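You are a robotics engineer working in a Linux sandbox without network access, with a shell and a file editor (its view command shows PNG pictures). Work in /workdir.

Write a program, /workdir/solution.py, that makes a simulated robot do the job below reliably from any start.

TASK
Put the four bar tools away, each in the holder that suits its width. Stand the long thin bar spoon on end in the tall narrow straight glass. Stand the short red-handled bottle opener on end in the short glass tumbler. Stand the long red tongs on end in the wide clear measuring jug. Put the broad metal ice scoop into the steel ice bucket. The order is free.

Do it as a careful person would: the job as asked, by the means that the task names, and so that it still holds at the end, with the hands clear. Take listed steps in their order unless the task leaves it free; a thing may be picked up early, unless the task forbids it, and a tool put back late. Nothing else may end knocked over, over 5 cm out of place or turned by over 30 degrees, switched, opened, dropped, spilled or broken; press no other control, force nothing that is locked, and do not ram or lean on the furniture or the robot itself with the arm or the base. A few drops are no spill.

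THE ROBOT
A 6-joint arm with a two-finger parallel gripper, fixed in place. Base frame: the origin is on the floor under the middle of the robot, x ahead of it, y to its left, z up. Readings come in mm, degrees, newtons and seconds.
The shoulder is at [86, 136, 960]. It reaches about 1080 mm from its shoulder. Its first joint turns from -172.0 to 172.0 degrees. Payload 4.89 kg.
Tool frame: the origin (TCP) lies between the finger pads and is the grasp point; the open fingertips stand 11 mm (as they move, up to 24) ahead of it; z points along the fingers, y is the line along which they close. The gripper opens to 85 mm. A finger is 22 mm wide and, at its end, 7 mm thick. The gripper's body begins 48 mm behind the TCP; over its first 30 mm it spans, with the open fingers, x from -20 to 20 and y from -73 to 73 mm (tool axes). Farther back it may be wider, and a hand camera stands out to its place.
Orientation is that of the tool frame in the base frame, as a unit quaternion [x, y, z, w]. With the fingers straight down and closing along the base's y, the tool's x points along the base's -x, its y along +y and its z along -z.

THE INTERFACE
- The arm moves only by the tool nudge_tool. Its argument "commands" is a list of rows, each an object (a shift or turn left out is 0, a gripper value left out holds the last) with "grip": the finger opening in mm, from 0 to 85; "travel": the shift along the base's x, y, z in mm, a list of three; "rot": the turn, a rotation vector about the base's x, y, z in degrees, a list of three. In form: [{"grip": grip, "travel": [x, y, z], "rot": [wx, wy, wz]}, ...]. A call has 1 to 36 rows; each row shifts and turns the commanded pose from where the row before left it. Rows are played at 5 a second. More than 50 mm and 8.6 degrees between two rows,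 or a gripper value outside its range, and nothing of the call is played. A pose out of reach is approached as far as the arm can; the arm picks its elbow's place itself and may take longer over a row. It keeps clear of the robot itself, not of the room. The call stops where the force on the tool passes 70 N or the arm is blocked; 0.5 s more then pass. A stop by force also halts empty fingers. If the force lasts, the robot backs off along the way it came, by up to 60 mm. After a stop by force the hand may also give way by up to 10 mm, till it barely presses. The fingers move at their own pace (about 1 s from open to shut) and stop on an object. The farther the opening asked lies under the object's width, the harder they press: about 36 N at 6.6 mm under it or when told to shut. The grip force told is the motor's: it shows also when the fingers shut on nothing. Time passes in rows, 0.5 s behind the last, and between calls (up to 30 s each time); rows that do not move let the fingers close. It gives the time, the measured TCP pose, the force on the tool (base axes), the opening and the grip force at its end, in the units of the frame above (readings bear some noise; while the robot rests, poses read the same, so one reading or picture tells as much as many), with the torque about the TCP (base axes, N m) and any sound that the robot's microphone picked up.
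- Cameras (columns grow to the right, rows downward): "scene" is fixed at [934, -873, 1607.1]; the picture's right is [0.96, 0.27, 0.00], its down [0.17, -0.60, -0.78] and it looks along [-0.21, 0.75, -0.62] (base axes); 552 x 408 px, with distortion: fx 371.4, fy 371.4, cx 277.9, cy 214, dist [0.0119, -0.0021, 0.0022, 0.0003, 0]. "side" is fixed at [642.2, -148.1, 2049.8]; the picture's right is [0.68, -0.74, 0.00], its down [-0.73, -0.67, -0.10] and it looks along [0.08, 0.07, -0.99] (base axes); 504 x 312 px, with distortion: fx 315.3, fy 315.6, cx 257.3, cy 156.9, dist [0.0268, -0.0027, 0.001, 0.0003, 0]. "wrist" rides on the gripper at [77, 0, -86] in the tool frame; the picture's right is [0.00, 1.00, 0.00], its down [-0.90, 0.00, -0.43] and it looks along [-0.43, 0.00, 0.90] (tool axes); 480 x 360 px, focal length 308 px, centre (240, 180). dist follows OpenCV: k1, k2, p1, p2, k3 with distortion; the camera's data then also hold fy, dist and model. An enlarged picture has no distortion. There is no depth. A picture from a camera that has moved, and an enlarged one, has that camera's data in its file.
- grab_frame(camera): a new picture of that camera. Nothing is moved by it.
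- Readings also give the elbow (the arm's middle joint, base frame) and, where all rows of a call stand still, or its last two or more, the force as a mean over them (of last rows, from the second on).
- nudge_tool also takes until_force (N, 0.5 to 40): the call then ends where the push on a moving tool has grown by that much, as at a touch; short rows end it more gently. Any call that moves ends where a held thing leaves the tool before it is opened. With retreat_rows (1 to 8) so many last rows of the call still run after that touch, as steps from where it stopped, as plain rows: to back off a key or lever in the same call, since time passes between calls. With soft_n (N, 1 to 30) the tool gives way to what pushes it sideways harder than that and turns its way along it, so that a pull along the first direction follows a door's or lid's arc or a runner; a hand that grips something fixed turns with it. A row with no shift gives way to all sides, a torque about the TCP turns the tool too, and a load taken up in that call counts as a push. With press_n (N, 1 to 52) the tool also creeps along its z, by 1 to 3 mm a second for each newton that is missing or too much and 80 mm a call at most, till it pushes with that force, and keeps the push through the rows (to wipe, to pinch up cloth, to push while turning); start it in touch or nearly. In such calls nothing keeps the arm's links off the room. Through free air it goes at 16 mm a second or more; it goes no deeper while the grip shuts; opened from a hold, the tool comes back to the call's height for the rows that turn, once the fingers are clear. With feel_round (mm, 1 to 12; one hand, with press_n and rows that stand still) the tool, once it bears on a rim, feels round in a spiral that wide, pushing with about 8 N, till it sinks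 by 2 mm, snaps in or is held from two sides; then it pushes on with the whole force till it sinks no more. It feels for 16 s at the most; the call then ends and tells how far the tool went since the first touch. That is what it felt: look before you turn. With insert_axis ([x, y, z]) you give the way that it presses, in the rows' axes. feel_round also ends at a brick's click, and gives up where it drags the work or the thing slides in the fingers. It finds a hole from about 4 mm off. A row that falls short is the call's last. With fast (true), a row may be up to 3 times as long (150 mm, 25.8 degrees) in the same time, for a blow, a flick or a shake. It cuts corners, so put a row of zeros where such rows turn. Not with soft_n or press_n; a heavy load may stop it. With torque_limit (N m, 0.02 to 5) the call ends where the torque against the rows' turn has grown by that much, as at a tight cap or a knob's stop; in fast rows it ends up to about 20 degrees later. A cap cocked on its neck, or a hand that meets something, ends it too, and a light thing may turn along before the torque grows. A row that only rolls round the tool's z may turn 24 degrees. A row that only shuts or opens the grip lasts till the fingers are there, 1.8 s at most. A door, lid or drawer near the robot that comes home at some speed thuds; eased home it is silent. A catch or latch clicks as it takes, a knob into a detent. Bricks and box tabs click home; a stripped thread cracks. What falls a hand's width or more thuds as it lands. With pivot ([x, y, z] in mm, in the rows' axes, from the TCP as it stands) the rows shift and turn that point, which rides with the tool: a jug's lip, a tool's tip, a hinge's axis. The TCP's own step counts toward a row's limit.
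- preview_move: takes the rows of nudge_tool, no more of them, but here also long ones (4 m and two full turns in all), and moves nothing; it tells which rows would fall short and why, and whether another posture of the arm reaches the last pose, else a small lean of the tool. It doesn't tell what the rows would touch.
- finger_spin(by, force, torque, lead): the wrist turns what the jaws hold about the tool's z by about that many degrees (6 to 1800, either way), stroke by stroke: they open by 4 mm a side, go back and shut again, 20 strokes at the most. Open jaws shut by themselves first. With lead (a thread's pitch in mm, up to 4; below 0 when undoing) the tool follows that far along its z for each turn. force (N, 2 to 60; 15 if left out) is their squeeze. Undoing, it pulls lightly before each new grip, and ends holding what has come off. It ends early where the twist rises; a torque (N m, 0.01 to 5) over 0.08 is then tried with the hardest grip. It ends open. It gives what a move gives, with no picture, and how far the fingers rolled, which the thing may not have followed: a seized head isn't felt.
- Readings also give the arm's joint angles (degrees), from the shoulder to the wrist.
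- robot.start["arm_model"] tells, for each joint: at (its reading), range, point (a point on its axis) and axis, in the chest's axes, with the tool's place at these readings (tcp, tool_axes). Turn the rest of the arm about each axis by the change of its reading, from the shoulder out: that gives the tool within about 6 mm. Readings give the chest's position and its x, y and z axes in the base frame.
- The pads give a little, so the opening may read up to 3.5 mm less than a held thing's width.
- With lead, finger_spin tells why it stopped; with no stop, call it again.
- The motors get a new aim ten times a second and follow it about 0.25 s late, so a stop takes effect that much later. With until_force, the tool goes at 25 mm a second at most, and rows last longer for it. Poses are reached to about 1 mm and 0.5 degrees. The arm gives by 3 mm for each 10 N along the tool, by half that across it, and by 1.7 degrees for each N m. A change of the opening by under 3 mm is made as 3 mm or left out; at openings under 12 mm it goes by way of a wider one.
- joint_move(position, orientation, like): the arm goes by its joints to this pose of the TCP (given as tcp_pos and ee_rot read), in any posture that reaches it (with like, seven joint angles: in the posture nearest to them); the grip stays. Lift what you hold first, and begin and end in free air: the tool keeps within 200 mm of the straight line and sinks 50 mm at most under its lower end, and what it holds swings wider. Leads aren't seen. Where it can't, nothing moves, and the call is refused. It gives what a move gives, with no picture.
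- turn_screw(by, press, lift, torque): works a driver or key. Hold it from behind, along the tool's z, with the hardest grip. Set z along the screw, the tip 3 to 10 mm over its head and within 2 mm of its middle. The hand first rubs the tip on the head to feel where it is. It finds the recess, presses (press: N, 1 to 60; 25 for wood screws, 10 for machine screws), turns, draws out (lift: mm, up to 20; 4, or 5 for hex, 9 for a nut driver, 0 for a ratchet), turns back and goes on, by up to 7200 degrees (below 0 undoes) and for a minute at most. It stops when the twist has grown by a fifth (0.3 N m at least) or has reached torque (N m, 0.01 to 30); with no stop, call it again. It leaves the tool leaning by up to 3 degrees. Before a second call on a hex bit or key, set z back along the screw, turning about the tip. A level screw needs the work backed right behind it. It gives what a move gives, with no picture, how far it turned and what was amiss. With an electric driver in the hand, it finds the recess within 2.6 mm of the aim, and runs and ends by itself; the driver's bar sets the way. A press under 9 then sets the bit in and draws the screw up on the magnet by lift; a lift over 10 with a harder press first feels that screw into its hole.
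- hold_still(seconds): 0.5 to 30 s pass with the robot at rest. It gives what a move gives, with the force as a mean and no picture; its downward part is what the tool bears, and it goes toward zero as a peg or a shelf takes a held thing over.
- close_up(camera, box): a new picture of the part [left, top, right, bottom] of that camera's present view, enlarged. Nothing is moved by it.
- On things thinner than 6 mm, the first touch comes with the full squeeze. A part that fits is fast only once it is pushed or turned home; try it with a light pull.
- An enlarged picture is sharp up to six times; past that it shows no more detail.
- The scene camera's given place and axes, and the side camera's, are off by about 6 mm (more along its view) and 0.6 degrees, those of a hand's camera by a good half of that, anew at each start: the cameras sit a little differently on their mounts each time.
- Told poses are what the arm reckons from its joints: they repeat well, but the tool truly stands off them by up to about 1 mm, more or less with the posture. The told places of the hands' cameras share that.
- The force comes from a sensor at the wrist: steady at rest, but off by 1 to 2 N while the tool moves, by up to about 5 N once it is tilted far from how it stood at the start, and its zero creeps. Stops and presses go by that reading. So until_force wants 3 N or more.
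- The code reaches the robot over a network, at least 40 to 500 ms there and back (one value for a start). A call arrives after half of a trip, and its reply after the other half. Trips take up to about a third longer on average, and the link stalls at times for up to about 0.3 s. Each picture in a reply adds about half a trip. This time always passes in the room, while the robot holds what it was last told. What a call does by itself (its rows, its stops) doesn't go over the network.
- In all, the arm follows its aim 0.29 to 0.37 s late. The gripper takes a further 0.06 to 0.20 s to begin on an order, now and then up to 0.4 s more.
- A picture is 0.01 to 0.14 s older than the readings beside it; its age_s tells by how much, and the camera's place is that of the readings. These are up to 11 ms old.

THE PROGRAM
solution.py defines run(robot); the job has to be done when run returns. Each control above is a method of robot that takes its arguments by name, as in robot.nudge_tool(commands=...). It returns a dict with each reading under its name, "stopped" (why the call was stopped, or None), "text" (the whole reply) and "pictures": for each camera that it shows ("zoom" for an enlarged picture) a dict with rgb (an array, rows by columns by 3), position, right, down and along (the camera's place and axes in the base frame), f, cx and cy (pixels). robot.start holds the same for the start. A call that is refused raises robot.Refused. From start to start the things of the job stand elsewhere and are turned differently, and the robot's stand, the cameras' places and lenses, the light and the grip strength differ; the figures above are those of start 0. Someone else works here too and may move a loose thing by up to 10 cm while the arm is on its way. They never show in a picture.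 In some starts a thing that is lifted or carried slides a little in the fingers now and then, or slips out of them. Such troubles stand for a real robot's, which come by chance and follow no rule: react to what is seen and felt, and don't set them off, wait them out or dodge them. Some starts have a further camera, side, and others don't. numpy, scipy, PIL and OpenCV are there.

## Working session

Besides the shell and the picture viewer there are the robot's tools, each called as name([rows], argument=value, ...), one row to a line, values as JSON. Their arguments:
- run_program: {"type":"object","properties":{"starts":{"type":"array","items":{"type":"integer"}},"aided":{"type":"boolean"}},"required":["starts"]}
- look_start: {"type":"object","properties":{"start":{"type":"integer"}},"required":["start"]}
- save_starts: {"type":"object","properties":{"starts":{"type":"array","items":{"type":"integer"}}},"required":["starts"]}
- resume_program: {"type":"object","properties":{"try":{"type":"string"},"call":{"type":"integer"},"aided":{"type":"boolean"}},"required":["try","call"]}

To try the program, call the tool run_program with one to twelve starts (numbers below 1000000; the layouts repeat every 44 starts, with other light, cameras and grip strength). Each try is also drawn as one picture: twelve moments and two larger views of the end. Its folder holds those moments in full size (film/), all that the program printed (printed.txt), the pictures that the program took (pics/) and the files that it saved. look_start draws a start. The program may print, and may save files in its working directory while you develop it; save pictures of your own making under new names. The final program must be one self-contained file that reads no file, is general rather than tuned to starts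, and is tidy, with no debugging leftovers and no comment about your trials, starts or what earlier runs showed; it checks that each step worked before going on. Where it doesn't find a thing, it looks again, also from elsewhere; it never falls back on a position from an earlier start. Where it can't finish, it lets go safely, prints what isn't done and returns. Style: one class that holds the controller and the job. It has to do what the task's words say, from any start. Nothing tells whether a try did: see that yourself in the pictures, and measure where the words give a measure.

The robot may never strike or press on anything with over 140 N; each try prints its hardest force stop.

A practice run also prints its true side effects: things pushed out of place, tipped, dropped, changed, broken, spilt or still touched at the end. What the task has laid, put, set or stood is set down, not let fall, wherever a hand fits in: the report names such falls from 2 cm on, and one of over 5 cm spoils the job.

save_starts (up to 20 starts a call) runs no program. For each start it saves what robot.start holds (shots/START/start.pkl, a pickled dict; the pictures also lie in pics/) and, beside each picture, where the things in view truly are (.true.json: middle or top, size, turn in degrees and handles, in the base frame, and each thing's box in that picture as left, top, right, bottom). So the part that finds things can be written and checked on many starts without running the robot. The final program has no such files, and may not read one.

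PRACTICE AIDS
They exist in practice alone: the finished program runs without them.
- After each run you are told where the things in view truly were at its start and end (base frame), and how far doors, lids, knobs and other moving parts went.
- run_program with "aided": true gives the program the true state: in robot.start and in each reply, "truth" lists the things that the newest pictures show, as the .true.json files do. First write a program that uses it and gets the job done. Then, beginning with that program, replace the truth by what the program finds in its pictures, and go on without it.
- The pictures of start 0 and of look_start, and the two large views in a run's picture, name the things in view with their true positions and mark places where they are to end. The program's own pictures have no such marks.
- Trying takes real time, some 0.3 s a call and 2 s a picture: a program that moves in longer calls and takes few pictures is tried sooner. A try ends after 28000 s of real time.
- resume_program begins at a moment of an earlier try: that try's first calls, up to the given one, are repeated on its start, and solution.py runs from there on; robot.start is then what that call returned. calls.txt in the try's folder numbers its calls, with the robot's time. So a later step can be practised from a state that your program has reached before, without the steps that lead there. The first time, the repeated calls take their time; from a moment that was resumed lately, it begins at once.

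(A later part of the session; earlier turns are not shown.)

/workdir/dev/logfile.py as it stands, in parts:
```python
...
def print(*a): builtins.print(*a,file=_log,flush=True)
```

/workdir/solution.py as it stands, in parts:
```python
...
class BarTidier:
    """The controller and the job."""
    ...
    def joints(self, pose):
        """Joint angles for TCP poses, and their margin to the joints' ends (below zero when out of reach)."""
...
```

run_program(starts=[213,214,215,216,217,218,219,220,221,222,223,224])

```text
start 213: the program ran to its end; ended at 346 s after 187 calls; force stops 0; side effects: none; picture: runs/033_start213/film.png
truly, at the start (base frame, mm): bar spoon middle [615.0, -403.0, 854.0], turned 124.0 degrees; tall glass middle [914.0, -211.0, 925.0], turned -72.0 degrees; bottle opener middle [547.0, -188.0, 862.0], turned -45.0 degrees; tumbler middle [992.0, -1.0, 896.0], turned 168.0 degrees; tongs middle [499.0, 80.0, 865.0], turned -66.0 degrees; measuring jug middle [768.0, 15.0, 922.0], turned -31.0 degrees; ice scoop middle [579.0, 385.0, 871.0], turned 98.0 degrees; ice bucket middle [842.0, 394.0, 945.0], turned 49.0 degrees
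truly, at the end (base frame, mm): bar spoon middle [936.0, -198.0, 999.0], turned -150.0 degrees; tall glass middle [914.0, -211.0, 925.0], turned -72.0 degrees; bottle opener middle [983.0, -9.0, 921.0], turned 36.0 degrees; tumbler middle [992.0, -1.0, 896.0], turned 168.0 degrees; tongs middle [740.0, -13.0, 987.0], turned 78.0 degrees; measuring jug middle [768.0, 15.0, 922.0], turned -31.0 degrees; ice scoop middle [827.0, 362.0, 951.0], turned -119.0 degrees; ice bucket middle [842.0, 393.0, 945.0], turned 49.0 degrees
truly, parts that move: ice bucket handle turns from 93 (shut) to -93 (open) degrees: 93 at the start, 93 to 93 on the way, 93 at the end; sugar syrup pump slides from 0 (shut) to 18 (open) mm: -0 at the start, -0 to -0 on the way, -0 at the end; gantry curacao push bar slides from 0 (shut) to 12 (open) mm: -0 at the start, -0 to -0 on the way, -0 at the end; lime cordial pump slides from 0 (shut) to 18 (open) mm: -0 at the start, -0 to -0 on the way, -0 at the end; gantry whisky push bar slides from 0 (shut) to 12 (open) mm: -0 at the start, -0 to -0 on the way, -0 at the end; gantry gin push bar slides from 0 (shut) to 12 (open) mm: -0 at the start, -0 to -0 on the way, -0 at the end

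start 214: the program ran to its end; ended at 412 s after 232 calls; force stops 0; side effects: none; picture: runs/033_start214/film.png
truly, at the start (base frame, mm): bar spoon middle [498.0, -393.0, 854.0], turned 71.0 degrees; tall glass middle [743.0, -181.0, 925.0], turned 166.0 degrees; bottle opener middle [535.0, -104.0, 862.0], turned -155.0 degrees; tumbler middle [748.0, -296.0, 896.0], turned -105.0 degrees; tongs middle [586.0, 38.0, 865.0], turned -23.0 degrees; measuring jug middle [858.0, 139.0, 922.0], turned -174.0 degrees; ice scoop middle [553.0, 402.0, 871.0], turned -106.0 degrees; ice bucket middle [919.0, 351.0, 945.0], turned -80.0 degrees
truly, at the end (base frame, mm): bar spoon middle [765.0, -193.0, 1000.0], turned 148.0 degrees; tall glass middle [743.0, -181.0, 925.0], turned 166.0 degrees; bottle opener middle [750.0, -288.0, 923.0], turned -108.0 degrees; tumbler middle [748.0, -296.0, 896.0], turned -105.0 degrees; tongs middle [858.0, 150.0, 997.0], turned -39.0 degrees; measuring jug middle [859.0, 139.0, 922.0], turned -174.0 degrees; ice scoop middle [888.0, 343.0, 950.0], turned -169.0 degrees; ice bucket middle [918.0, 351.0, 945.0], turned -80.0 degrees
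truly, parts that move: ice bucket handle turns from 93 (shut) to -93 (open) degrees: 93 at the start, 93 to 93 on the way, 93 at the end; bar power switch turns from 0 (shut) to 90 (open) degrees: 90 at the start, 90 to 90 on the way, 90 at the end; lime cordial pump slides from 0 (shut) to 18 (open) mm: -0 at the start, -0 to -0 on the way, -0 at the end; sugar syrup pump slides from 0 (shut) to 18 (open) mm: -0 at the start, -0 to -0 on the way, -0 at the end; gantry gin push bar slides from 0 (shut) to 12 (open) mm: -0 at the start, -0 to -0 on the way, -0 at the end; gantry whisky push bar slides from 0 (shut) to 12 (open) mm: -0 at the start, -0 to -0 on the way, -0 at the end; gantry curacao push bar slides from 0 (shut) to 12 (open) mm: -0 at the start, -0 to -0 on the way, -0 at the end
Setback: the arm did not arrive (None).

start 215: the program ran to its end; ended at 423 s after 234 calls; force stops 0; side effects: none; picture: runs/033_start215/film.png
truly, at the start (base frame, mm): bar spoon middle [655.0, -355.0, 854.0], turned -110.0 degrees; tall glass middle [1021.0, -199.0, 925.0], turned 69.0 degrees; bottle opener middle [528.0, -97.0, 862.0], turned -165.0 degrees; tumbler middle [985.0, -36.0, 896.0], turned 36.0 degrees; tongs middle [626.0, 48.0, 865.0], turned -146.0 degrees; measuring jug middle [1083.0, 110.0, 922.0], turned -5.0 degrees; ice scoop middle [623.0, 385.0, 871.0], turned 113.0 degrees; ice bucket middle [864.0, 387.0, 945.0], turned 45.0 degrees
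truly, at the end (base frame, mm): bar spoon middle [993.0, -196.0, 1007.0], turned 2.0 degrees; tall glass middle [1021.0, -199.0, 925.0], turned 69.0 degrees; bottle opener middle [991.0, -31.0, 923.0], turned -143.0 degrees; tumbler middle [985.0, -36.0, 896.0], turned 36.0 degrees; tongs middle [1024.0, 102.0, 986.0], turned -2.0 degrees; measuring jug middle [1083.0, 110.0, 922.0], turned -5.0 degrees; ice scoop middle [849.0, 354.0, 951.0], turned -121.0 degrees; ice bucket middle [864.0, 386.0, 945.0], turned 45.0 degrees
truly, parts that move: ice bucket handle turns from 93 (shut) to -93 (open) degrees: 93 at the start, 93 to 93 on the way, 93 at the end; bar power switch turns from 0 (shut) to 90 (open) degrees: 90 at the start, 90 to 90 on the way, 90 at the end; gantry curacao push bar slides from 0 (shut) to 12 (open) mm: -0 at the start, -0 to -0 on the way, -0 at the end; sugar syrup pump slides from 0 (shut) to 18 (open) mm: -0 at the start, -0 to -0 on the way, -0 at the end; gantry whisky push bar slides from 0 (shut) to 12 (open) mm: -0 at the start, -0 to -0 on the way, -0 at the end; lime cordial pump slides from 0 (shut) to 18 (open) mm: -0 at the start, -0 to -0 on the way, -0 at the end; gantry gin push bar slides from 0 (shut) to 12 (open) mm: -0 at the start, -0 to -0 on the way, -0 at the end
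Setback: the ice scoop is not where it was seen.

start 216: the program ran to its end; ended at 467 s after 254 calls; force stops 0; side effects: none; picture: runs/033_start216/film.png
truly, at the start (base frame, mm): bar spoon middle [631.0, -305.0, 854.0], turned 27.0 degrees; tall glass middle [940.0, -364.0, 925.0], turned -102.0 degrees; bottle opener middle [560.0, -124.0, 862.0], turned -140.0 degrees; tumbler middle [759.0, -114.0, 896.0], turned -121.0 degrees; tongs middle [481.0, 63.0, 865.0], turned -136.0 degrees; measuring jug middle [845.0, 87.0, 922.0], turned -6.0 degrees; ice scoop middle [450.0, 372.0, 871.0], turned -146.0 degrees; ice bucket middle [926.0, 411.0, 945.0], turned 8.0 degrees
truly, at the end (base frame, mm): bar spoon middle [914.0, -359.0, 1000.0], turned -9.0 degrees; tall glass middle [940.0, -364.0, 925.0], turned -102.0 degrees; bottle opener middle [766.0, -119.0, 923.0], turned 132.0 degrees; tumbler middle [759.0, -114.0, 896.0], turned -121.0 degrees; tongs middle [783.0, 97.0, 985.0], turned -36.0 degrees; measuring jug middle [845.0, 87.0, 922.0], turned -6.0 degrees; ice scoop middle [891.0, 403.0, 951.0], turned -171.0 degrees; ice bucket middle [926.0, 411.0, 945.0], turned 8.0 degrees
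truly, parts that move: ice bucket handle turns from 93 (shut) to -93 (open) degrees: 93 at the start, 93 to 93 on the way, 93 at the end; sugar syrup pump slides from 0 (shut) to 18 (open) mm: -0 at the start, -0 to -0 on the way, -0 at the end; bar power switch turns from 0 (shut) to 90 (open) degrees: 90 at the start, 90 to 90 on the way, 90 at the end; lime cordial pump slides from 0 (shut) to 18 (open) mm: -0 at the start, -0 to -0 on the way, -0 at the end; gantry curacao push bar slides from 0 (shut) to 12 (open) mm: -0 at the start, -0 to -0 on the way, -0 at the end; gantry gin push bar slides from 0 (shut) to 12 (open) mm: -0 at the start, -0 to -0 on the way, -0 at the end; gantry whisky push bar slides from 0 (shut) to 12 (open) mm: -0 at the start, -0 to -0 on the way, -0 at the end
Setback: the bottle opener is not where it was seen.

start 217: the program ran to its end; ended at 358 s after 196 calls; force stops 0; side effects: none; picture: runs/033_start217/film.png
truly, at the start (base frame, mm): bar spoon middle [733.0, -360.0, 854.0], turned -87.0 degrees; tall glass middle [956.0, -428.0, 925.0], turned -152.0 degrees; bottle opener middle [822.0, -337.0, 862.0], turned -103.0 degrees; tumbler middle [1025.0, -255.0, 896.0], turned -88.0 degrees; tongs middle [584.0, -92.0, 865.0], turned -79.0 degrees; measuring jug middle [920.0, -98.0, 922.0], turned -77.0 degrees; ice scoop middle [746.0, 394.0, 871.0], turned -179.0 degrees; ice bucket middle [978.0, 202.0, 945.0], turned -163.0 degrees
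truly, at the end (base frame, mm): bar spoon middle [971.0, -449.0, 1000.0], turned 124.0 degrees; tall glass middle [956.0, -428.0, 925.0], turned -152.0 degrees; bottle opener middle [1013.0, -257.0, 920.0], turned 11.0 degrees; tumbler middle [1025.0, -255.0, 896.0], turned -88.0 degrees; tongs middle [878.0, -69.0, 986.0], turned -33.0 degrees; measuring jug middle [920.0, -98.0, 922.0], turned -77.0 degrees; ice scoop middle [945.0, 196.0, 951.0], turned -176.0 degrees; ice bucket middle [978.0, 202.0, 945.0], turned -163.0 degrees
truly, parts that move: ice bucket handle turns from 93 (shut) to -93 (open) degrees: 93 at the start, 93 to 93 on the way, 93 at the end; sugar syrup pump slides from 0 (shut) to 18 (open) mm: -0 at the start, -0 to -0 on the way, -0 at the end; lime cordial pump slides from 0 (shut) to 18 (open) mm: -0 at the start, -0 to -0 on the way, -0 at the end; gantry curacao push bar slides from 0 (shut) to 12 (open) mm: -0 at the start, -0 to -0 on the way, -0 at the end; gantry whisky push bar slides from 0 (shut) to 12 (open) mm: -0 at the start, -0 to -0 on the way, -0 at the end; gantry gin push bar slides from 0 (shut) to 12 (open) mm: -0 at the start, -0 to -0 on the way, -0 at the end

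start 218: the program ran to its end; ended at 500 s after 251 calls; force stops 0; side effects: none; picture: runs/033_start218/film.png
truly, at the start (base frame, mm): bar spoon middle [520.0, -296.0, 854.0], turned 94.0 degrees; tall glass middle [717.0, -209.0, 925.0], turned -14.0 degrees; bottle opener middle [513.0, -60.0, 862.0], turned 152.0 degrees; tumbler middle [782.0, -81.0, 896.0], turned 170.0 degrees; tongs middle [657.0, 106.0, 865.0], turned 12.0 degrees; measuring jug middle [969.0, 9.0, 922.0], turned 72.0 degrees; ice scoop middle [629.0, 335.0, 871.0], turned 48.0 degrees; ice bucket middle [998.0, 259.0, 945.0], turned 60.0 degrees
truly, at the end (base frame, mm): bar spoon middle [728.0, -233.0, 999.0], turned 115.0 degrees; tall glass middle [717.0, -209.0, 925.0], turned -14.0 degrees; bottle opener middle [788.0, -88.0, 923.0], turned 112.0 degrees; tumbler middle [782.0, -81.0, 896.0], turned 170.0 degrees; tongs middle [926.0, 9.0, 984.0], turned -42.0 degrees; measuring jug middle [969.0, 9.0, 922.0], turned 72.0 degrees; ice scoop middle [961.0, 257.0, 952.0], turned 179.0 degrees; ice bucket middle [998.0, 259.0, 945.0], turned 60.0 degrees
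truly, parts that move: bar power switch turns from 0 (shut) to 90 (open) degrees: 90 at the start, 90 to 90 on the way, 90 at the end; gantry curacao push bar slides from 0 (shut) to 12 (open) mm: -0 at the start, -0 to -0 on the way, -0 at the end; sugar syrup pump slides from 0 (shut) to 18 (open) mm: -0 at the start, -0 to -0 on the way, -0 at the end; ice bucket handle turns from 93 (shut) to -93 (open) degrees: 93 at the start, 93 to 93 on the way, 93 at the end; gantry whisky push bar slides from 0 (shut) to 12 (open) mm: -0 at the start, -0 to -0 on the way, -0 at the end; gantry gin push bar slides from 0 (shut) to 12 (open) mm: -0 at the start, -0 to -0 on the way, -0 at the end
Setback: the fingers met something over the bottle opener.

start 219: the program ran to its end; ended at 458 s after 242 calls; force stops 0; side effects: none; picture: runs/033_start219/film.png
truly, at the start (base frame, mm): bar spoon middle [465.0, -388.0, 854.0], turned -21.0 degrees; tall glass middle [947.0, -399.0, 925.0], turned 177.0 degrees; bottle opener middle [663.0, -65.0, 862.0], turned -170.0 degrees; tumbler middle [756.0, -392.0, 896.0], turned -127.0 degrees; tongs middle [562.0, -155.0, 865.0], turned -174.0 degrees; measuring jug middle [867.0, -139.0, 922.0], turned 134.0 degrees; ice scoop middle [467.0, 268.0, 871.0], turned 158.0 degrees; ice bucket middle [900.0, 222.0, 945.0], turned 90.0 degrees
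truly, at the end (base frame, mm): bar spoon middle [921.0, -393.0, 1000.0], turned -15.0 degrees; tall glass middle [947.0, -399.0, 925.0], turned 177.0 degrees; bottle opener middle [764.0, -397.0, 923.0], turned 121.0 degrees; tumbler middle [756.0, -392.0, 896.0], turned -127.0 degrees; tongs middle [877.0, -157.0, 988.0], turned -102.0 degrees; measuring jug middle [867.0, -139.0, 922.0], turned 134.0 degrees; ice scoop middle [870.0, 213.0, 949.0], turned -171.0 degrees; ice bucket middle [899.0, 222.0, 945.0], turned 90.0 degrees
truly, parts that move: ice bucket handle turns from 93 (shut) to -93 (open) degrees: 93 at the start, 93 to 93 on the way, 93 at the end; gantry whisky push bar slides from 0 (shut) to 12 (open) mm: -0 at the start, -0 to -0 on the way, -0 at the end; gantry gin push bar slides from 0 (shut) to 12 (open) mm: -0 at the start, -0 to -0 on the way, -0 at the end; gantry curacao push bar slides from 0 (shut) to 12 (open) mm: -0 at the start, -0 to -0 on the way, -0 at the end; bar power switch turns from 0 (shut) to 90 (open) degrees: 90 at the start, 90 to 90 on the way, 90 at the end; sugar syrup pump slides from 0 (shut) to 18 (open) mm: -0 at the start, -0 to -0 on the way, -0 at the end; lime cordial pump slides from 0 (shut) to 18 (open) mm: -0 at the start, -0 to -0 on the way, -0 at the end
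Setback: the bar spoon slipped out of the fingers.

start 220: the program ran to its end; ended at 619 s after 283 calls; force stops 0; side effects: none; picture: runs/033_start220/film.png
truly, at the start (base frame, mm): bar spoon middle [718.0, -370.0, 854.0], turned 78.0 degrees; tall glass middle [980.0, -430.0, 925.0], turned -20.0 degrees; bottle opener middle [520.0, -283.0, 862.0], turned 47.0 degrees; tumbler middle [886.0, -269.0, 896.0], turned 133.0 degrees; tongs middle [555.0, -99.0, 865.0], turned 149.0 degrees; measuring jug middle [865.0, -110.0, 922.0], turned 0.0 degrees; ice scoop middle [648.0, 184.0, 871.0], turned 98.0 degrees; ice bucket middle [905.0, 80.0, 945.0], turned -87.0 degrees
truly, at the end (base frame, mm): bar spoon middle [954.0, -432.0, 999.0], turned 1.0 degrees; tall glass middle [980.0, -430.0, 925.0], turned -20.0 degrees; bottle opener middle [894.0, -272.0, 923.0], turned 159.0 degrees; tumbler middle [886.0, -269.0, 896.0], turned 133.0 degrees; tongs middle [893.0, -109.0, 987.0], turned -155.0 degrees; measuring jug middle [865.0, -110.0, 922.0], turned 0.0 degrees; ice scoop middle [874.0, 65.0, 951.0], turned -156.0 degrees; ice bucket middle [905.0, 80.0, 945.0], turned -87.0 degrees
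truly, parts that move: ice bucket handle turns from 93 (shut) to -93 (open) degrees: 93 at the start, 93 to 93 on the way, 93 at the end; bar power switch turns from 0 (shut) to 90 (open) degrees: 90 at the start, 90 to 90 on the way, 90 at the end; sugar syrup pump slides from 0 (shut) to 18 (open) mm: -0 at the start, -0 to -0 on the way, -0 at the end; lime cordial pump slides from 0 (shut) to 18 (open) mm: -0 at the start, -0 to -0 on the way, -0 at the end; gantry curacao push bar slides from 0 (shut) to 12 (open) mm: -0 at the start, -0 to -0 on the way, -0 at the end; gantry whisky push bar slides from 0 (shut) to 12 (open) mm: -0 at the start, -0 to -0 on the way, -0 at the end; gantry gin push bar slides from 0 (shut) to 12 (open) mm: -0 at the start, -0 to -0 on the way, -0 at the end
Setback: the bar spoon slipped out of the fingers.

start 221: the program ran to its end; ended at 358 s after 195 calls; force stops 0; side effects: none; picture: runs/033_start221/film.png
truly, at the start (base frame, mm): bar spoon middle [472.0, -359.0, 854.0], turned 93.0 degrees; tall glass middle [752.0, -441.0, 925.0], turned 127.0 degrees; bottle opener middle [665.0, -249.0, 862.0], turned -129.0 degrees; tumbler middle [889.0, -319.0, 896.0], turned -29.0 degrees; tongs middle [597.0, 40.0, 865.0], turned 53.0 degrees; measuring jug middle [957.0, -93.0, 922.0], turned 104.0 degrees; ice scoop middle [578.0, 289.0, 871.0], turned -74.0 degrees; ice bucket middle [906.0, 343.0, 945.0], turned -126.0 degrees
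truly, at the end (base frame, mm): bar spoon middle [767.0, -462.0, 999.0], turned 122.0 degrees; tall glass middle [752.0, -441.0, 925.0], turned 127.0 degrees; bottle opener middle [897.0, -322.0, 923.0], turned 153.0 degrees; tumbler middle [889.0, -319.0, 896.0], turned -29.0 degrees; tongs middle [923.0, -129.0, 987.0], turned 2.0 degrees; measuring jug middle [957.0, -93.0, 922.0], turned 104.0 degrees; ice scoop middle [880.0, 317.0, 952.0], turned -138.0 degrees; ice bucket middle [905.0, 342.0, 945.0], turned -126.0 degrees
truly, parts that move: ice bucket handle turns from 93 (shut) to -93 (open) degrees: 93 at the start, 93 to 93 on the way, 93 at the end; sugar syrup pump slides from 0 (shut) to 18 (open) mm: -0 at the start, -0 to -0 on the way, -0 at the end; lime cordial pump slides from 0 (shut) to 18 (open) mm: -0 at the start, -0 to -0 on the way, -0 at the end; bar power switch turns from 0 (shut) to 90 (open) degrees: 90 at the start, 90 to 90 on the way, 90 at the end; gantry curacao push bar slides from 0 (shut) to 12 (open) mm: -0 at the start, -0 to -0 on the way, -0 at the end; gantry gin push bar slides from 0 (shut) to 12 (open) mm: -0 at the start, -0 to -0 on the way, -0 at the end; gantry whisky push bar slides from 0 (shut) to 12 (open) mm: -0 at the start, -0 to -0 on the way, -0 at the end

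start 222: the program ran to its end; ended at 386 s after 192 calls; force stops 0; side effects: none; picture: runs/033_start222/film.png
truly, at the start (base frame, mm): bar spoon middle [574.0, -350.0, 854.0], turned -144.0 degrees; tall glass middle [823.0, -313.0, 925.0], turned 90.0 degrees; bottle opener middle [551.0, -35.0, 862.0], turned -35.0 degrees; tumbler middle [922.0, -319.0, 896.0], turned -177.0 degrees; tongs middle [429.0, 265.0, 865.0], turned -60.0 degrees; measuring jug middle [807.0, -50.0, 922.0], turned 138.0 degrees; ice scoop middle [602.0, 324.0, 871.0], turned -85.0 degrees; ice bucket middle [783.0, 393.0, 945.0], turned -1.0 degrees
truly, at the end (base frame, mm): bar spoon middle [837.0, -335.0, 1000.0], turned 126.0 degrees; tall glass middle [823.0, -313.0, 925.0], turned 90.0 degrees; bottle opener middle [929.0, -314.0, 923.0], turned -150.0 degrees; tumbler middle [922.0, -319.0, 896.0], turned -177.0 degrees; tongs middle [778.0, -50.0, 986.0], turned -32.0 degrees; measuring jug middle [807.0, -50.0, 922.0], turned 138.0 degrees; ice scoop middle [814.0, 432.0, 962.0], turned 51.0 degrees; ice bucket middle [783.0, 393.0, 945.0], turned -1.0 degrees
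truly, parts that move: ice bucket handle turns from 93 (shut) to -93 (open) degrees: 93 at the start, 93 to 93 on the way, 93 at the end; lime cordial pump slides from 0 (shut) to 18 (open) mm: -0 at the start, -0 to -0 on the way, -0 at the end; sugar syrup pump slides from 0 (shut) to 18 (open) mm: -0 at the start, -0 to -0 on the way, -0 at the end; gantry curacao push bar slides from 0 (shut) to 12 (open) mm: -0 at the start, -0 to -0 on the way, -0 at the end; gantry gin push bar slides from 0 (shut) to 12 (open) mm: -0 at the start, -0 to -0 on the way, -0 at the end; gantry whisky push bar slides from 0 (shut) to 12 (open) mm: -0 at the start, -0 to -0 on the way, -0 at the end

start 223: the program ran to its end; ended at 778 s after 370 calls; force stops 0; side effects: none; picture: runs/033_start223/film.png
truly, at the start (base frame, mm): bar spoon middle [543.0, -410.0, 854.0], turned 25.0 degrees; tall glass middle [800.0, -407.0, 925.0], turned 148.0 degrees; bottle opener middle [457.0, -77.0, 862.0], turned -12.0 degrees; tumbler middle [972.0, -202.0, 896.0], turned 179.0 degrees; tongs middle [658.0, -143.0, 865.0], turned -92.0 degrees; measuring jug middle [925.0, -43.0, 922.0], turned -54.0 degrees; ice scoop middle [554.0, 252.0, 871.0], turned -80.0 degrees; ice bucket middle [928.0, 246.0, 945.0], turned -49.0 degrees
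truly, at the end (base frame, mm): bar spoon middle [822.0, -421.0, 999.0], turned 148.0 degrees; tall glass middle [800.0, -407.0, 925.0], turned 148.0 degrees; bottle opener middle [960.0, -202.0, 920.0], turned -2.0 degrees; tumbler middle [972.0, -202.0, 896.0], turned 179.0 degrees; tongs middle [885.0, -57.0, 987.0], turned 25.0 degrees; measuring jug middle [925.0, -43.0, 922.0], turned -54.0 degrees; ice scoop middle [897.0, 237.0, 949.0], turned -169.0 degrees; ice bucket middle [928.0, 246.0, 945.0], turned -49.0 degrees
truly, parts that move: ice bucket handle turns from 93 (shut) to -93 (open) degrees: 93 at the start, 93 to 93 on the way, 93 at the end; bar power switch turns from 0 (shut) to 90 (open) degrees: 90 at the start, 90 to 90 on the way, 90 at the end; sugar syrup pump slides from 0 (shut) to 18 (open) mm: -0 at the start, -0 to -0 on the way, -0 at the end; lime cordial pump slides from 0 (shut) to 18 (open) mm: -0 at the start, -0 to -0 on the way, -0 at the end; gantry curacao push bar slides from 0 (shut) to 12 (open) mm: -0 at the start, -0 to -0 on the way, -0 at the end; gantry whisky push bar slides from 0 (shut) to 12 (open) mm: -0 at the start, -0 to -0 on the way, -0 at the end; gantry gin push bar slides from 0 (shut) to 12 (open) mm: -0 at the start, -0 to -0 on the way, -0 at the end
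Setback: the bottle opener slipped out of the fingers.
Setback: the bottle opener slipped out of the fingers.
Setback: the fingers met something over the bar spoon.
Setback: the bar spoon slipped out of the fingers.

start 224: the program ran to its end; ended at 463 s after 235 calls; force stops 0; side effects: none; picture: runs/033_start224/film.png
truly, at the start (base frame, mm): bar spoon middle [416.0, -278.0, 854.0], turned 98.0 degrees; tall glass middle [916.0, -288.0, 925.0], turned 54.0 degrees; bottle opener middle [565.0, -252.0, 862.0], turned -155.0 degrees; tumbler middle [615.0, -407.0, 896.0], turned 78.0 degrees; tongs middle [618.0, 17.0, 865.0], turned 44.0 degrees; measuring jug middle [934.0, -27.0, 922.0], turned -118.0 degrees; ice scoop middle [554.0, 265.0, 871.0], turned -173.0 degrees; ice bucket middle [920.0, 396.0, 945.0], turned 79.0 degrees
truly, at the end (base frame, mm): bar spoon middle [889.0, -284.0, 1007.0], turned -3.0 degrees; tall glass middle [916.0, -288.0, 925.0], turned 54.0 degrees; bottle opener middle [606.0, -409.0, 923.0], turned 35.0 degrees; tumbler middle [615.0, -407.0, 896.0], turned 78.0 degrees; tongs middle [901.0, -23.0, 987.0], turned -2.0 degrees; measuring jug middle [934.0, -27.0, 922.0], turned -118.0 degrees; ice scoop middle [885.0, 398.0, 951.0], turned 176.0 degrees; ice bucket middle [920.0, 396.0, 945.0], turned 79.0 degrees
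truly, parts that move: sugar syrup pump slides from 0 (shut) to 18 (open) mm: -0 at the start, -0 to -0 on the way, -0 at the end; bar power switch turns from 0 (shut) to 90 (open) degrees: 90 at the start, 90 to 90 on the way, 90 at the end; ice bucket handle turns from 93 (shut) to -93 (open) degrees: 93 at the start, 93 to 93 on the way, 93 at the end; lime cordial pump slides from 0 (shut) to 18 (open) mm: -0 at the start, -0 to -0 on the way, -0 at the end; gantry gin push bar slides from 0 (shut) to 12 (open) mm: -0 at the start, -0 to -0 on the way, -0 at the end; gantry whisky push bar slides from 0 (shut) to 12 (open) mm: -0 at the start, -0 to -0 on the way, -0 at the end; gantry curacao push bar slides from 0 (shut) to 12 (open) mm: -0 at the start, -0 to -0 on the way, -0 at the end
Setback: the bottle opener is not where it was seen.
```

View /workdir/runs/033_start216/film.png

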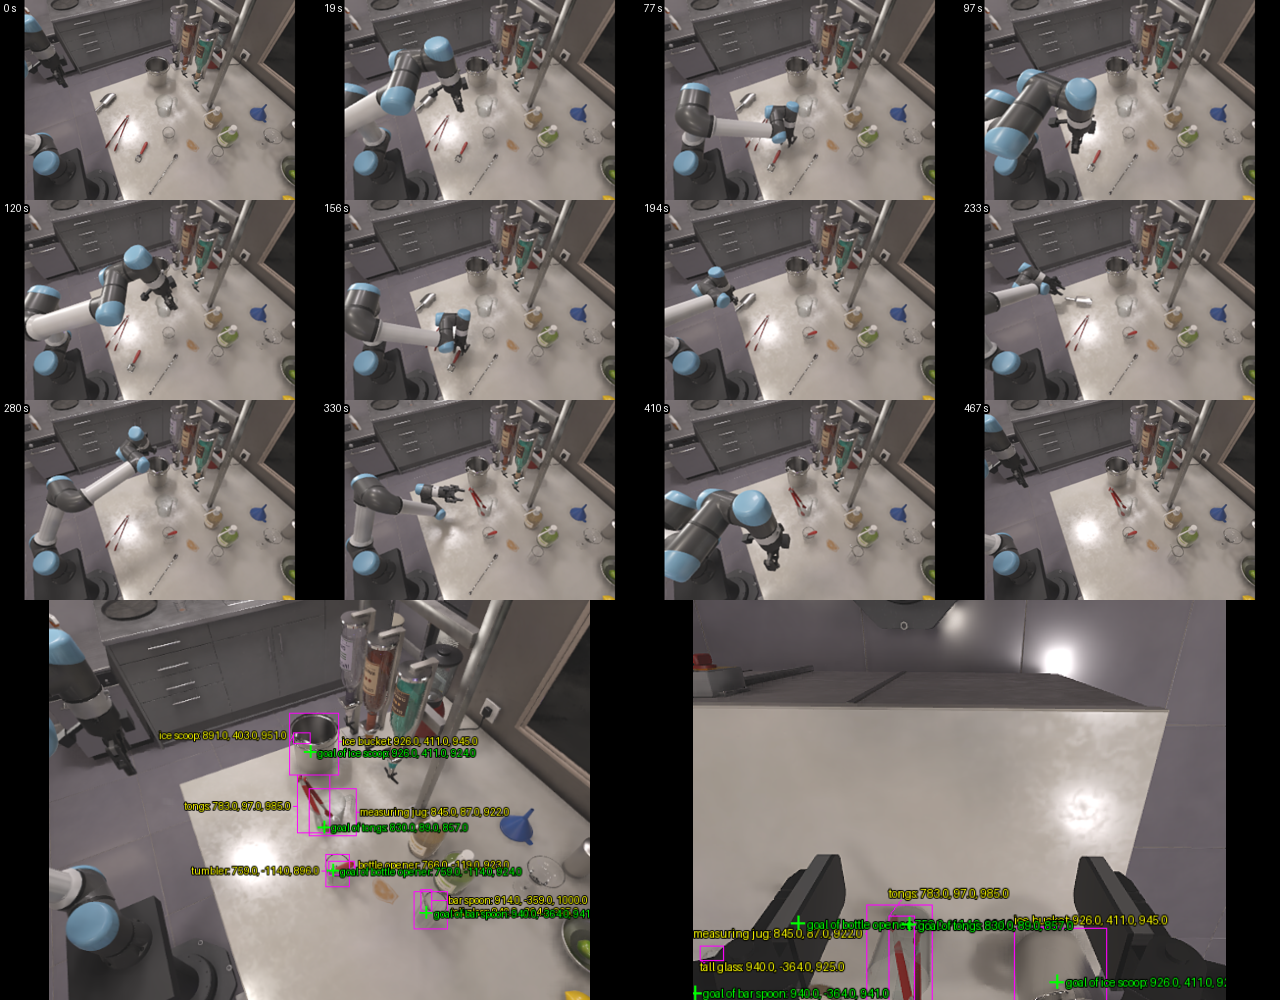

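View /workdir/runs/033_start222/film.png

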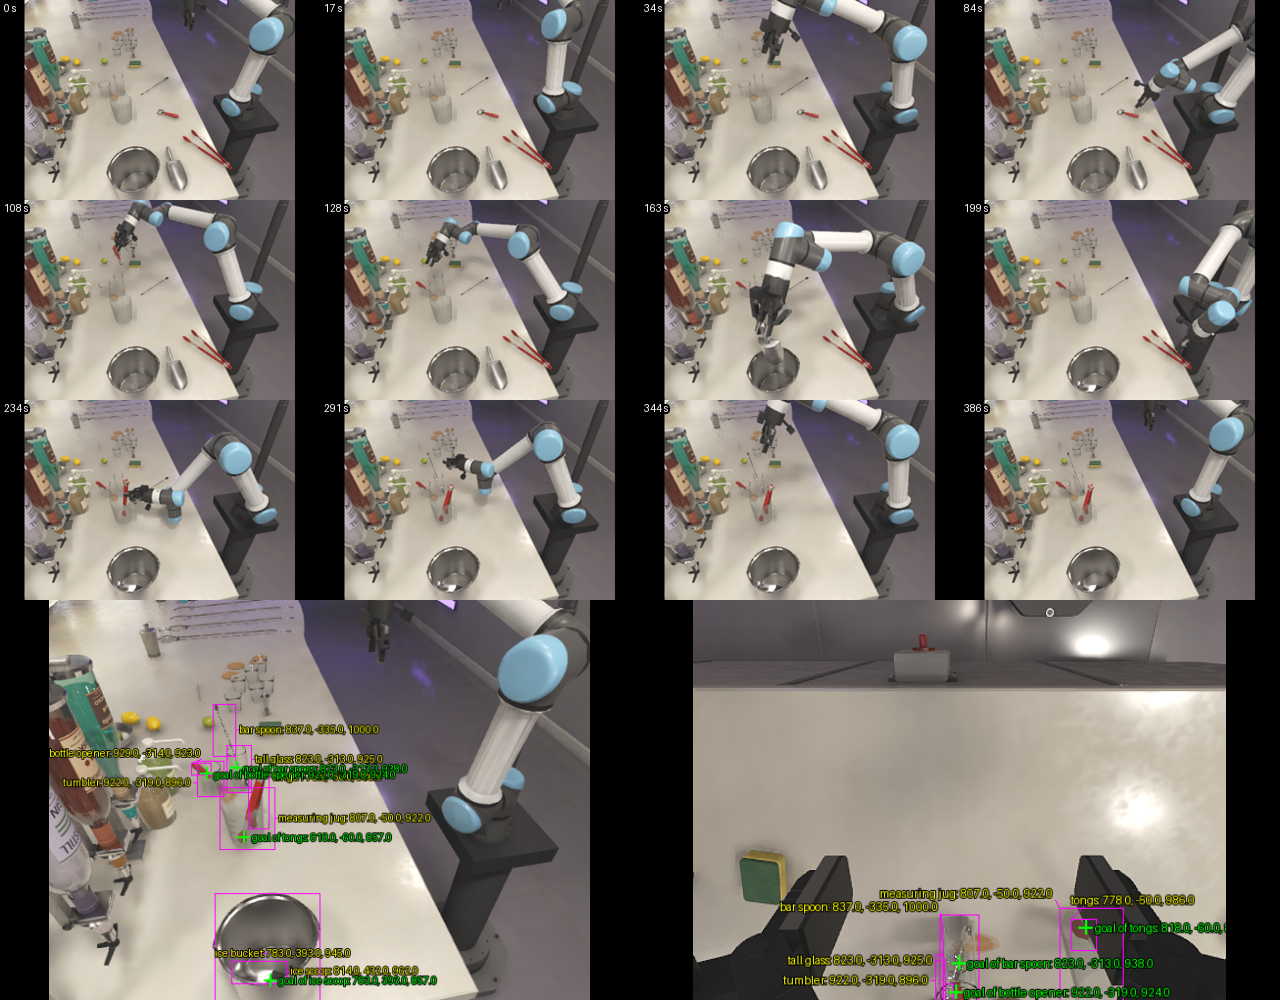

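```bash
cd /workdir/runs; ls 033_start214 033_start214/film; wc -l 033_start214/calls.txt; cut -c1-220 033_start214/calls.txt | sed -n 1,20p
```

```text
033_start214:
calls.txt
film
film.png
pics
printed.txt
solution.py

033_start214/film:
00_0s.png
01_19s.png
02_36s.png
03_86s.png
04_106s.png
05_130s.png
06_173s.png
07_212s.png
08_251s.png
09_293s.png
10_357s.png
11_412s.png
232 033_start214/calls.txt
1 1.3 s nudge_tool
2 3.7 s nudge_tool
3 3.8 s grab_frame
4 3.9 s close_up
5 4.0 s close_up
6 6.8 s nudge_tool
7 6.8 s grab_frame
8 9.5 s nudge_tool
9 9.6 s grab_frame
10 12.2 s nudge_tool
11 12.2 s grab_frame
12 14.1 s nudge_tool
13 14.1 s grab_frame
14 16.6 s nudge_tool
15 16.6 s grab_frame
16 19.1 s nudge_tool
17 19.1 s grab_frame
18 21.6 s nudge_tool
19 21.6 s grab_frame
20 24.1 s nudge_tool
```

```bash
cd /workdir/runs; awk '{printf "%s:%s:%s ", $1,$2,substr($4,1,2)}' 033_start214/calls.txt | fold -w 200; echo; ls 033_start214/pics | grep png | tr '\n' ' '; echo; cat ../dev/x_arr.py; cat ../dev/p5_log.py
```

```text
1:1.3:nu 2:3.7:nu 3:3.8:gr 4:3.9:cl 5:4.0:cl 6:6.8:nu 7:6.8:gr 8:9.5:nu 9:9.6:gr 10:12.2:nu 11:12.2:gr 12:14.1:nu 13:14.1:gr 14:16.6:nu 15:16.6:gr 16:19.1:nu 17:19.1:gr 18:21.6:nu 19:21.6:gr 20:24.1:n
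u 21:24.1:gr 22:26.4:nu 23:26.4:gr 24:28.9:nu 25:29.0:gr 26:31.4:nu 27:31.4:gr 28:33.9:nu 29:34.0:gr 30:36.4:nu 31:36.5:gr 32:38.7:nu 33:38.8:gr 34:69.3:nu 35:74.1:nu 36:74.2:gr 37:74.3:cl 38:79.3:nu 
39:82.6:nu 40:83.5:nu 41:83.6:gr 42:83.7:cl 43:86.0:nu 44:87.8:nu 45:92.0:nu 46:92.0:cl 47:92.2:cl 48:92.5:gr 49:94.4:nu 50:94.5:cl 51:94.6:cl 52:94.9:gr 53:96.1:nu 54:100.8:nu 55:103.7:nu 56:103.8:cl
 57:103.9:cl 58:104.2:gr 59:106.3:nu 60:109.4:nu 61:109.5:gr 62:109.6:cl 63:115.3:nu 64:121.2:nu 65:121.3:gr 66:121.5:cl 67:126.5:nu 68:130.2:nu 69:131.2:nu 70:131.2:gr 71:131.4:cl 72:133.9:nu 73:135.
6:nu 74:141.4:nu 75:141.4:cl 76:141.6:cl 77:141.8:gr 78:144.9:nu 79:144.9:cl 80:145.1:cl 81:145.4:gr 82:146.7:nu 83:154.7:nu 84:156.2:nu 85:160.0:nu 86:161.9:nu 87:164.7:nu 88:164.7:gr 89:164.9:cl 90:
170.3:nu 91:170.4:gr 92:173.4:nu 93:179.5:nu 94:179.6:gr 95:179.7:cl 96:185.4:nu 97:189.2:nu 98:190.1:nu 99:190.2:gr 100:190.3:cl 101:193.4:nu 102:195.1:nu 103:200.4:nu 104:200.4:cl 105:200.6:cl 106:2
00.8:gr 107:203.2:nu 108:203.3:cl 109:203.4:cl 110:203.7:gr 111:204.9:nu 112:211.9:nu 113:215.6:nu 114:215.7:cl 115:215.8:cl 116:216.1:gr 117:218.6:nu 118:221.5:nu 119:221.6:gr 120:221.7:cl 121:224.2:
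nu 122:228.7:nu 123:228.8:gr 124:228.9:cl 125:234.3:nu 126:237.7:nu 127:237.8:gr 128:237.9:cl 129:240.4:nu 130:242.1:nu 131:247.5:nu 132:247.6:cl 133:247.7:cl 134:250.8:nu 135:250.9:cl 136:251.0:cl 13
7:252.3:nu 138:259.5:nu 139:262.3:nu 140:262.4:cl 141:262.6:cl 142:264.6:nu 143:267.5:nu 144:267.6:gr 145:267.7:cl 146:270.1:nu 147:275.8:nu 148:275.8:gr 149:278.5:nu 150:278.6:gr 151:282.1:nu 152:282
.2:gr 153:284.2:nu 154:290.4:nu 155:290.5:gr 156:290.6:cl 157:290.8:cl 158:293.5:nu 159:293.6:gr 160:296.2:nu 161:296.3:gr 162:299.0:nu 163:299.1:gr 164:301.0:nu 165:301.1:gr 166:303.6:nu 167:303.7:gr
 168:306.1:nu 169:306.2:gr 170:308.7:nu 171:308.8:gr 172:311.3:nu 173:311.4:gr 174:313.7:nu 175:313.7:gr 176:316.2:nu 177:316.3:gr 178:318.8:nu 179:318.9:gr 180:321.4:nu 181:321.5:gr 182:324.0:nu 183:
324.1:gr 184:326.4:nu 185:326.4:gr 186:336.9:nu 187:337.0:gr 188:339.0:nu 189:342.8:nu 190:344.1:nu 191:348.4:nu 192:348.5:gr 193:348.6:cl 194:348.7:cl 195:351.4:nu 196:351.5:gr 197:354.2:nu 198:354.3
:gr 199:357.0:nu 200:357.1:gr 201:359.0:nu 202:359.1:gr 203:361.5:nu 204:361.6:gr 205:364.1:nu 206:364.2:gr 207:366.7:nu 208:366.8:gr 209:369.3:nu 210:369.3:gr 211:371.6:nu 212:371.7:gr 213:374.2:nu 2
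14:374.3:gr 215:376.8:nu 216:376.9:gr 217:379.4:nu 218:379.5:gr 219:382.0:nu 220:382.0:gr 221:384.3:nu 222:384.4:gr 223:394.3:nu 224:394.4:gr 225:396.3:nu 226:399.8:nu 227:399.8:gr 228:402.9:nu 229:40
2.9:gr 230:408.2:nu 231:408.3:gr 232:412.2:nu 
000_scene.png 000_side.png 000_wrist.png 003_wrist.png 004_zoom.png 005_zoom.png 008_wrist.png 010_wrist.png 013_wrist.png 015_wrist.png 017_wrist.png 020_wrist.png 022_wrist.png 024_wrist.png 027_wrist.png 029_wrist.png 032_wrist.png 034_wrist.png 037_wrist.png 039_wrist.png 043_wrist.png 044_zoom.png 049_wrist.png 050_zoom.png 056_zoom.png 057_zoom.png 058_wrist.png 060_zoom.png 061_zoom.png 062_wrist.png 067_zoom.png 068_zoom.png 069_wrist.png 073_wrist.png 074_zoom.png 078_wrist.png 079_zoom.png 085_wrist.png 086_zoom.png 091_zoom.png 092_zoom.png 093_wrist.png 095_zoom.png 096_zoom.png 097_wrist.png 106_wrist.png 107_zoom.png 109_wrist.png 113_wrist.png 114_zoom.png 119_wrist.png 120_zoom.png 125_zoom.png 126_zoom.png 127_wrist.png 129_zoom.png 130_zoom.png 131_wrist.png 136_zoom.png 137_zoom.png 138_wrist.png 141_wrist.png 142_zoom.png 146_wrist.png 147_zoom.png 151_wrist.png 152_zoom.png 156_zoom.png 157_zoom.png 160_zoom.png 161_zoom.png 165_zoom.png 166_zoom.png 170_wrist.png 171_zoom.png 174_wrist.png 177_wrist.png 179_wrist.png 182_wrist.png 183_zoom.png 184_zoom.png 187_wrist.png 189_wrist.png 191_wrist.png 193_wrist.png 195_wrist.png 197_wrist.png 199_wrist.png 202_wrist.png 204_wrist.png 206_wrist.png 208_wrist.png 210_wrist.png 212_wrist.png 214_wrist.png 217_wrist.png 222_wrist.png 223_zoom.png 224_zoom.png 226_wrist.png 228_wrist.png 231_wrist.png 233_wrist.png 235_wrist.png 237_wrist.png 239_wrist.png 241_wrist.png 243_wrist.png 245_wrist.png 248_wrist.png 250_wrist.png 252_wrist.png 254_wrist.png 256_wrist.png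 260_wrist.png 262_wrist.png 264_wrist.png 

class Arr(Logged):
    def travel(self,goal):
        way=self.route(goal); stopped=self.follow(way); e=np.linalg.norm(self.pose[:3,3]-goal[:3,3])
        r=self.reading; np.set_printoptions(precision=0,suppress=True,linewidth=200)
        if e>2.5:
            print('OFF',round(e,1),'rot',np.degrees(Rotation.from_matrix(self.pose[:3,:3]@goal[:3,:3].T).magnitude()).round(1),r['joint angles'],np.degrees(self.joints(goal)[0]),r['text'])
            print(np.degrees(self.joints(way)[0]))
        if stopped or e>6: raise Setback(f"the arm did not arrive ({stopped})")
def run(robot):
    Arr(robot).run()

import pickle,time,resource
EMPTY=0
NAME={t.name:t for t in TOOLS+HOLDERS}
def _wrap(f):
    def g(*a,**k):
        r=f(*a,**k); _scores.append(f"{f.__name__}({a[0].name[-5:]}) {r[1]:.2f}"); return r
    return g
_scores=[]
_fso=find_spoon_outside
def find_spoon_outside(*a):
    r=_fso(*a); _scores.append(f"outside {r[1]:.2f} at {middle(SPOON,r[0]).round()}"); return r
find,find_again,find_tumbled,find_leaning,find_held=map(_wrap,(find,find_again,find_tumbled,find_leaning,find_held))
class Spy:
    def __init__(s,robot,owner): s.r=robot; s.o=owner; s.start=robot.start; s.Refused=robot.Refused
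    def _seen(s,r):
        for t in r.get('truth') or []: s.o.see(t)
        return r
    def nudge_tool(s,**k): return s._seen(s.r.nudge_tool(**k))
    def _pic(s,r,cam,key):
        p=r['pictures'][key]; s.o.shots.append(dict(p,rgb=cv2.imencode('.png',p['rgb'])[1],camera=cam,pose=s.o.pose,opening=s.o.reading['grip_width'])); return s._seen(r)
    def grab_frame(s,camera): return s._pic(s.r.grab_frame(camera=camera),camera,camera)
    def close_up(s,camera,box): return s._pic(s.r.close_up(camera=camera,box=box),camera,'zoom')
class Logged(BarTidier):
    def __init__(self,robot):
        self.shots=[]; self.last={t['name']:t for t in robot.start.get('truth') or []}; self.data=open('data.pkl','wb')
        BarTidier.__init__(self,Spy(robot,self))
    def see(self,t):
        n=t['name']
        if n in self.last and not (self.held and self.held.name==n) and n in NAME:
            d=np.array(t['centre'])-self.last[n]['centre']
            if np.linalg.norm(d)>2.5: print(f"  MOVED {n} {d} to {t['centre']} yaw {self.last[n].get('yaw')}->{t.get('yaw')} tilt {t.get('tilt')}")
        self.last[n]=t
    def fixed_cameras(self):
        return BarTidier.fixed_cameras(self)[:1 if NO_SIDE else 2]
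    def nudge(self, rows, **options):
        try: return BarTidier.nudge(self, rows, **options)
        finally:
            r=self.reading; print(f"  {r['t']:.1f} {len(rows)}r {options.get('until_force','')} p{np.round(r['tcp_pos'])} F{r['contact_force']} g{r['grip_width']} {(r['stopped'] or '')[:40]} {['LEANT '+k for k in r if 'lean' in k] or ''}")
    def keep(self,tag,tool,before,note=''):
        print(f"# {self.reading['t']:.0f} {tag} {tool and tool.name[-5:]} {note} | {' '.join(_scores)}"); _scores.clear()
        pickle.dump(dict(tag=tag,tool=tool and tool.name,shots=self.shots,truth=dict(self.last),in_hand=self.in_hand,corrections=self.corrections,
            held=self.held and self.held.name,before={k.name:v for k,v in before.items()},where={k.name:v for k,v in self.where.items()},t=self.reading['t']),self.data); self.data.flush(); self.shots=[]
    def err(self,t):
        if t.name not in self.last or t not in self.where: return '-'
        p=place_of(t,self.where[t]); odd=f"[z{p[2]-COUNTER:.0f} p{np.degrees(p[4]):.0f} r{np.degrees(p[5]):.0f} tilt{self.last[t.name].get('tilt')}]" if abs(p[4])>1e-3 else ''
        return f"{apart(t,self.where[t],true_pose(t,self.last[t.name])):.0f}"+odd
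    def survey(self):
        before=dict(self.where); done=[]
        try: done=BarTidier.survey(self)
        finally: self.keep('survey',None,before,' '.join(t.name[-5:]+':'+('in' if t in done else self.err(t)) for t in HOLDERS+TOOLS)+f' mem{resource.getrusage(resource.RUSAGE_SELF).ru_maxrss//1024} cpu{time.process_time():.0f}')
        if not before and EMPTY:
            for t in TOOLS:
                self.travel(self.plan_look(t.holder)); find_leaning(t,self.without_rim([self.look('wrist')],t.holder),self.where[t.holder][:3,3]); self.keep('empty',t,self.where)
        return done
    def confirm(self,tool,tolerance):
        before=dict(self.where)
        try: BarTidier.confirm(self,tool,tolerance)
        finally: self.keep('pre' if tolerance==10 else 'landed',tool,before,f"shift {apart(tool,before[tool],self.where[tool]):.0f} err {self.err(tool)}")
    def pick(self,tool):
        BarTidier.pick(self,tool); G=np.linalg.inv(self.in_hand)
        print('==',tool.name,'u',G[0,3].round(),'a',np.degrees(np.arcsin(-G[0,2])).round(),'U' if G[0,0]<0 else 'L','lean',np.degrees(np.arcsin(self.pose[2,1])).round(),'family',tool.grips.index(self.grip),'w',self.opening)
    def watch_held_tool(self):
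        before=dict(self.where); h=self.held.holder; r=BarTidier.watch_held_tool(self); e=''
        if self.held.name in self.last:
            T=self.last[self.held.name]; c=carried(np.linalg.inv(self.pose@r),np.array([T['centre'],T['handles'][0]])); e=f"true c {c[0].round()} h {c[1].round()}"
        self.keep('held',self.held,before,f"tip shift {(r-self.in_hand)[:3,3].round()} holder {apart(h,before[h],self.where[h]):.0f} {e}"); return r
    def is_standing(self,tool,views):
        r=BarTidier.is_standing(self,tool,views)
        if len(views)<5 or tool is SPOON: self.keep('after',tool,self.where,f'{r} true {self.last.get(tool.name,{}).get("centre")}')
        return r

def run(robot):
    Logged(robot).run()
```

View /workdir/runs/033_start214/film.png

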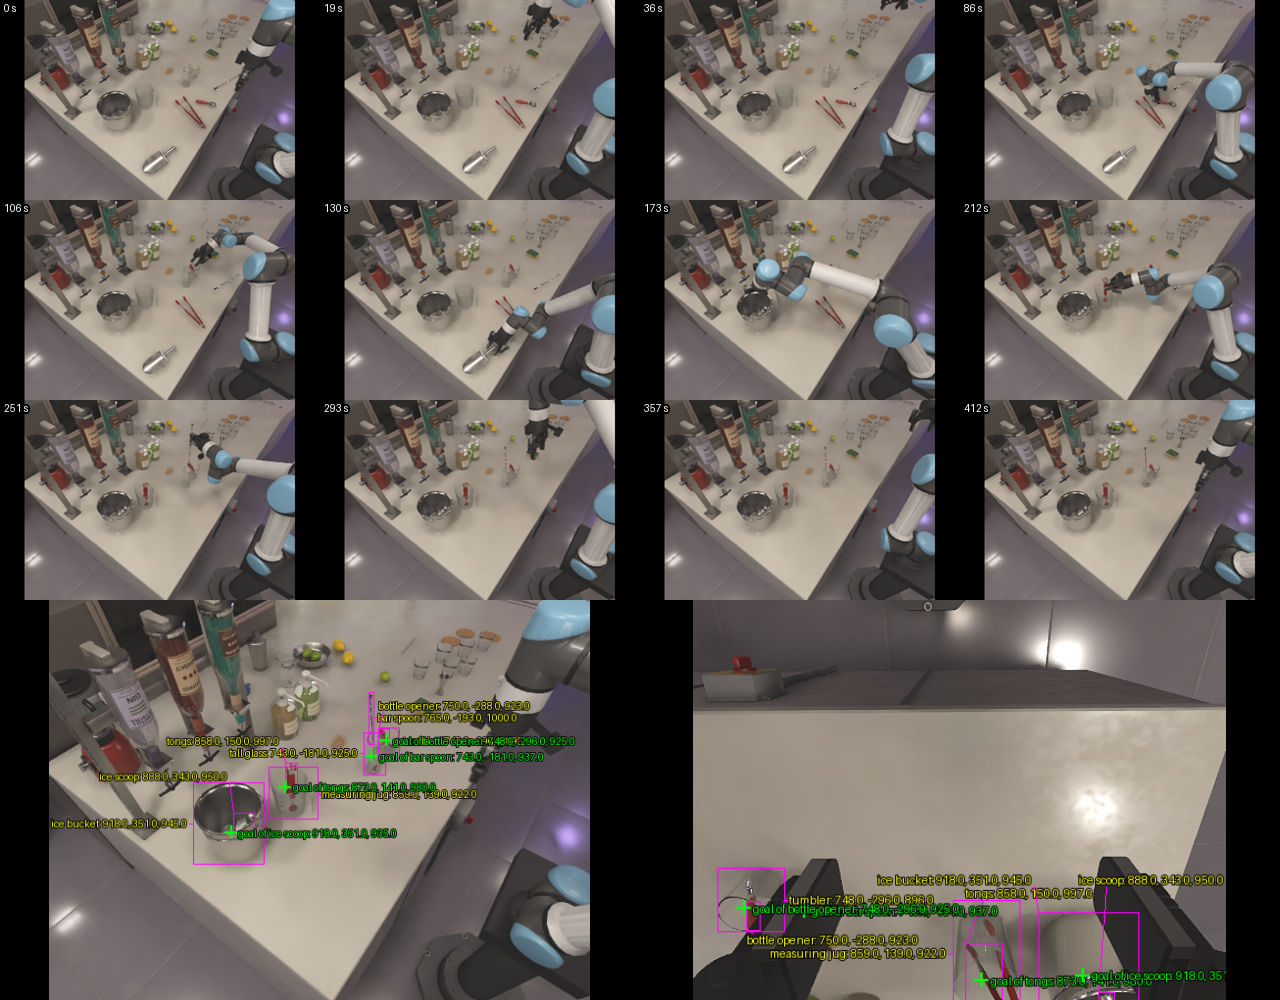

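```bash
cd /workdir; cat dev/final_v4.py > solution.py; cat >> solution.py <<'EOF'


def run(robot):
    s = robot.start
    print(s["text"][:1500])
    print({k: s[k] for k in s if k not in ("pictures", "text", "arm_model")})
    try:
        b = BarTidier(robot)
        print(np.degrees(b.joints(b.pose)[0]).round(1), b.joints(b.pose)[1])
    except Exception as e:
        print("ERR", repr(e))
EOF
```

```text
(no output)
```

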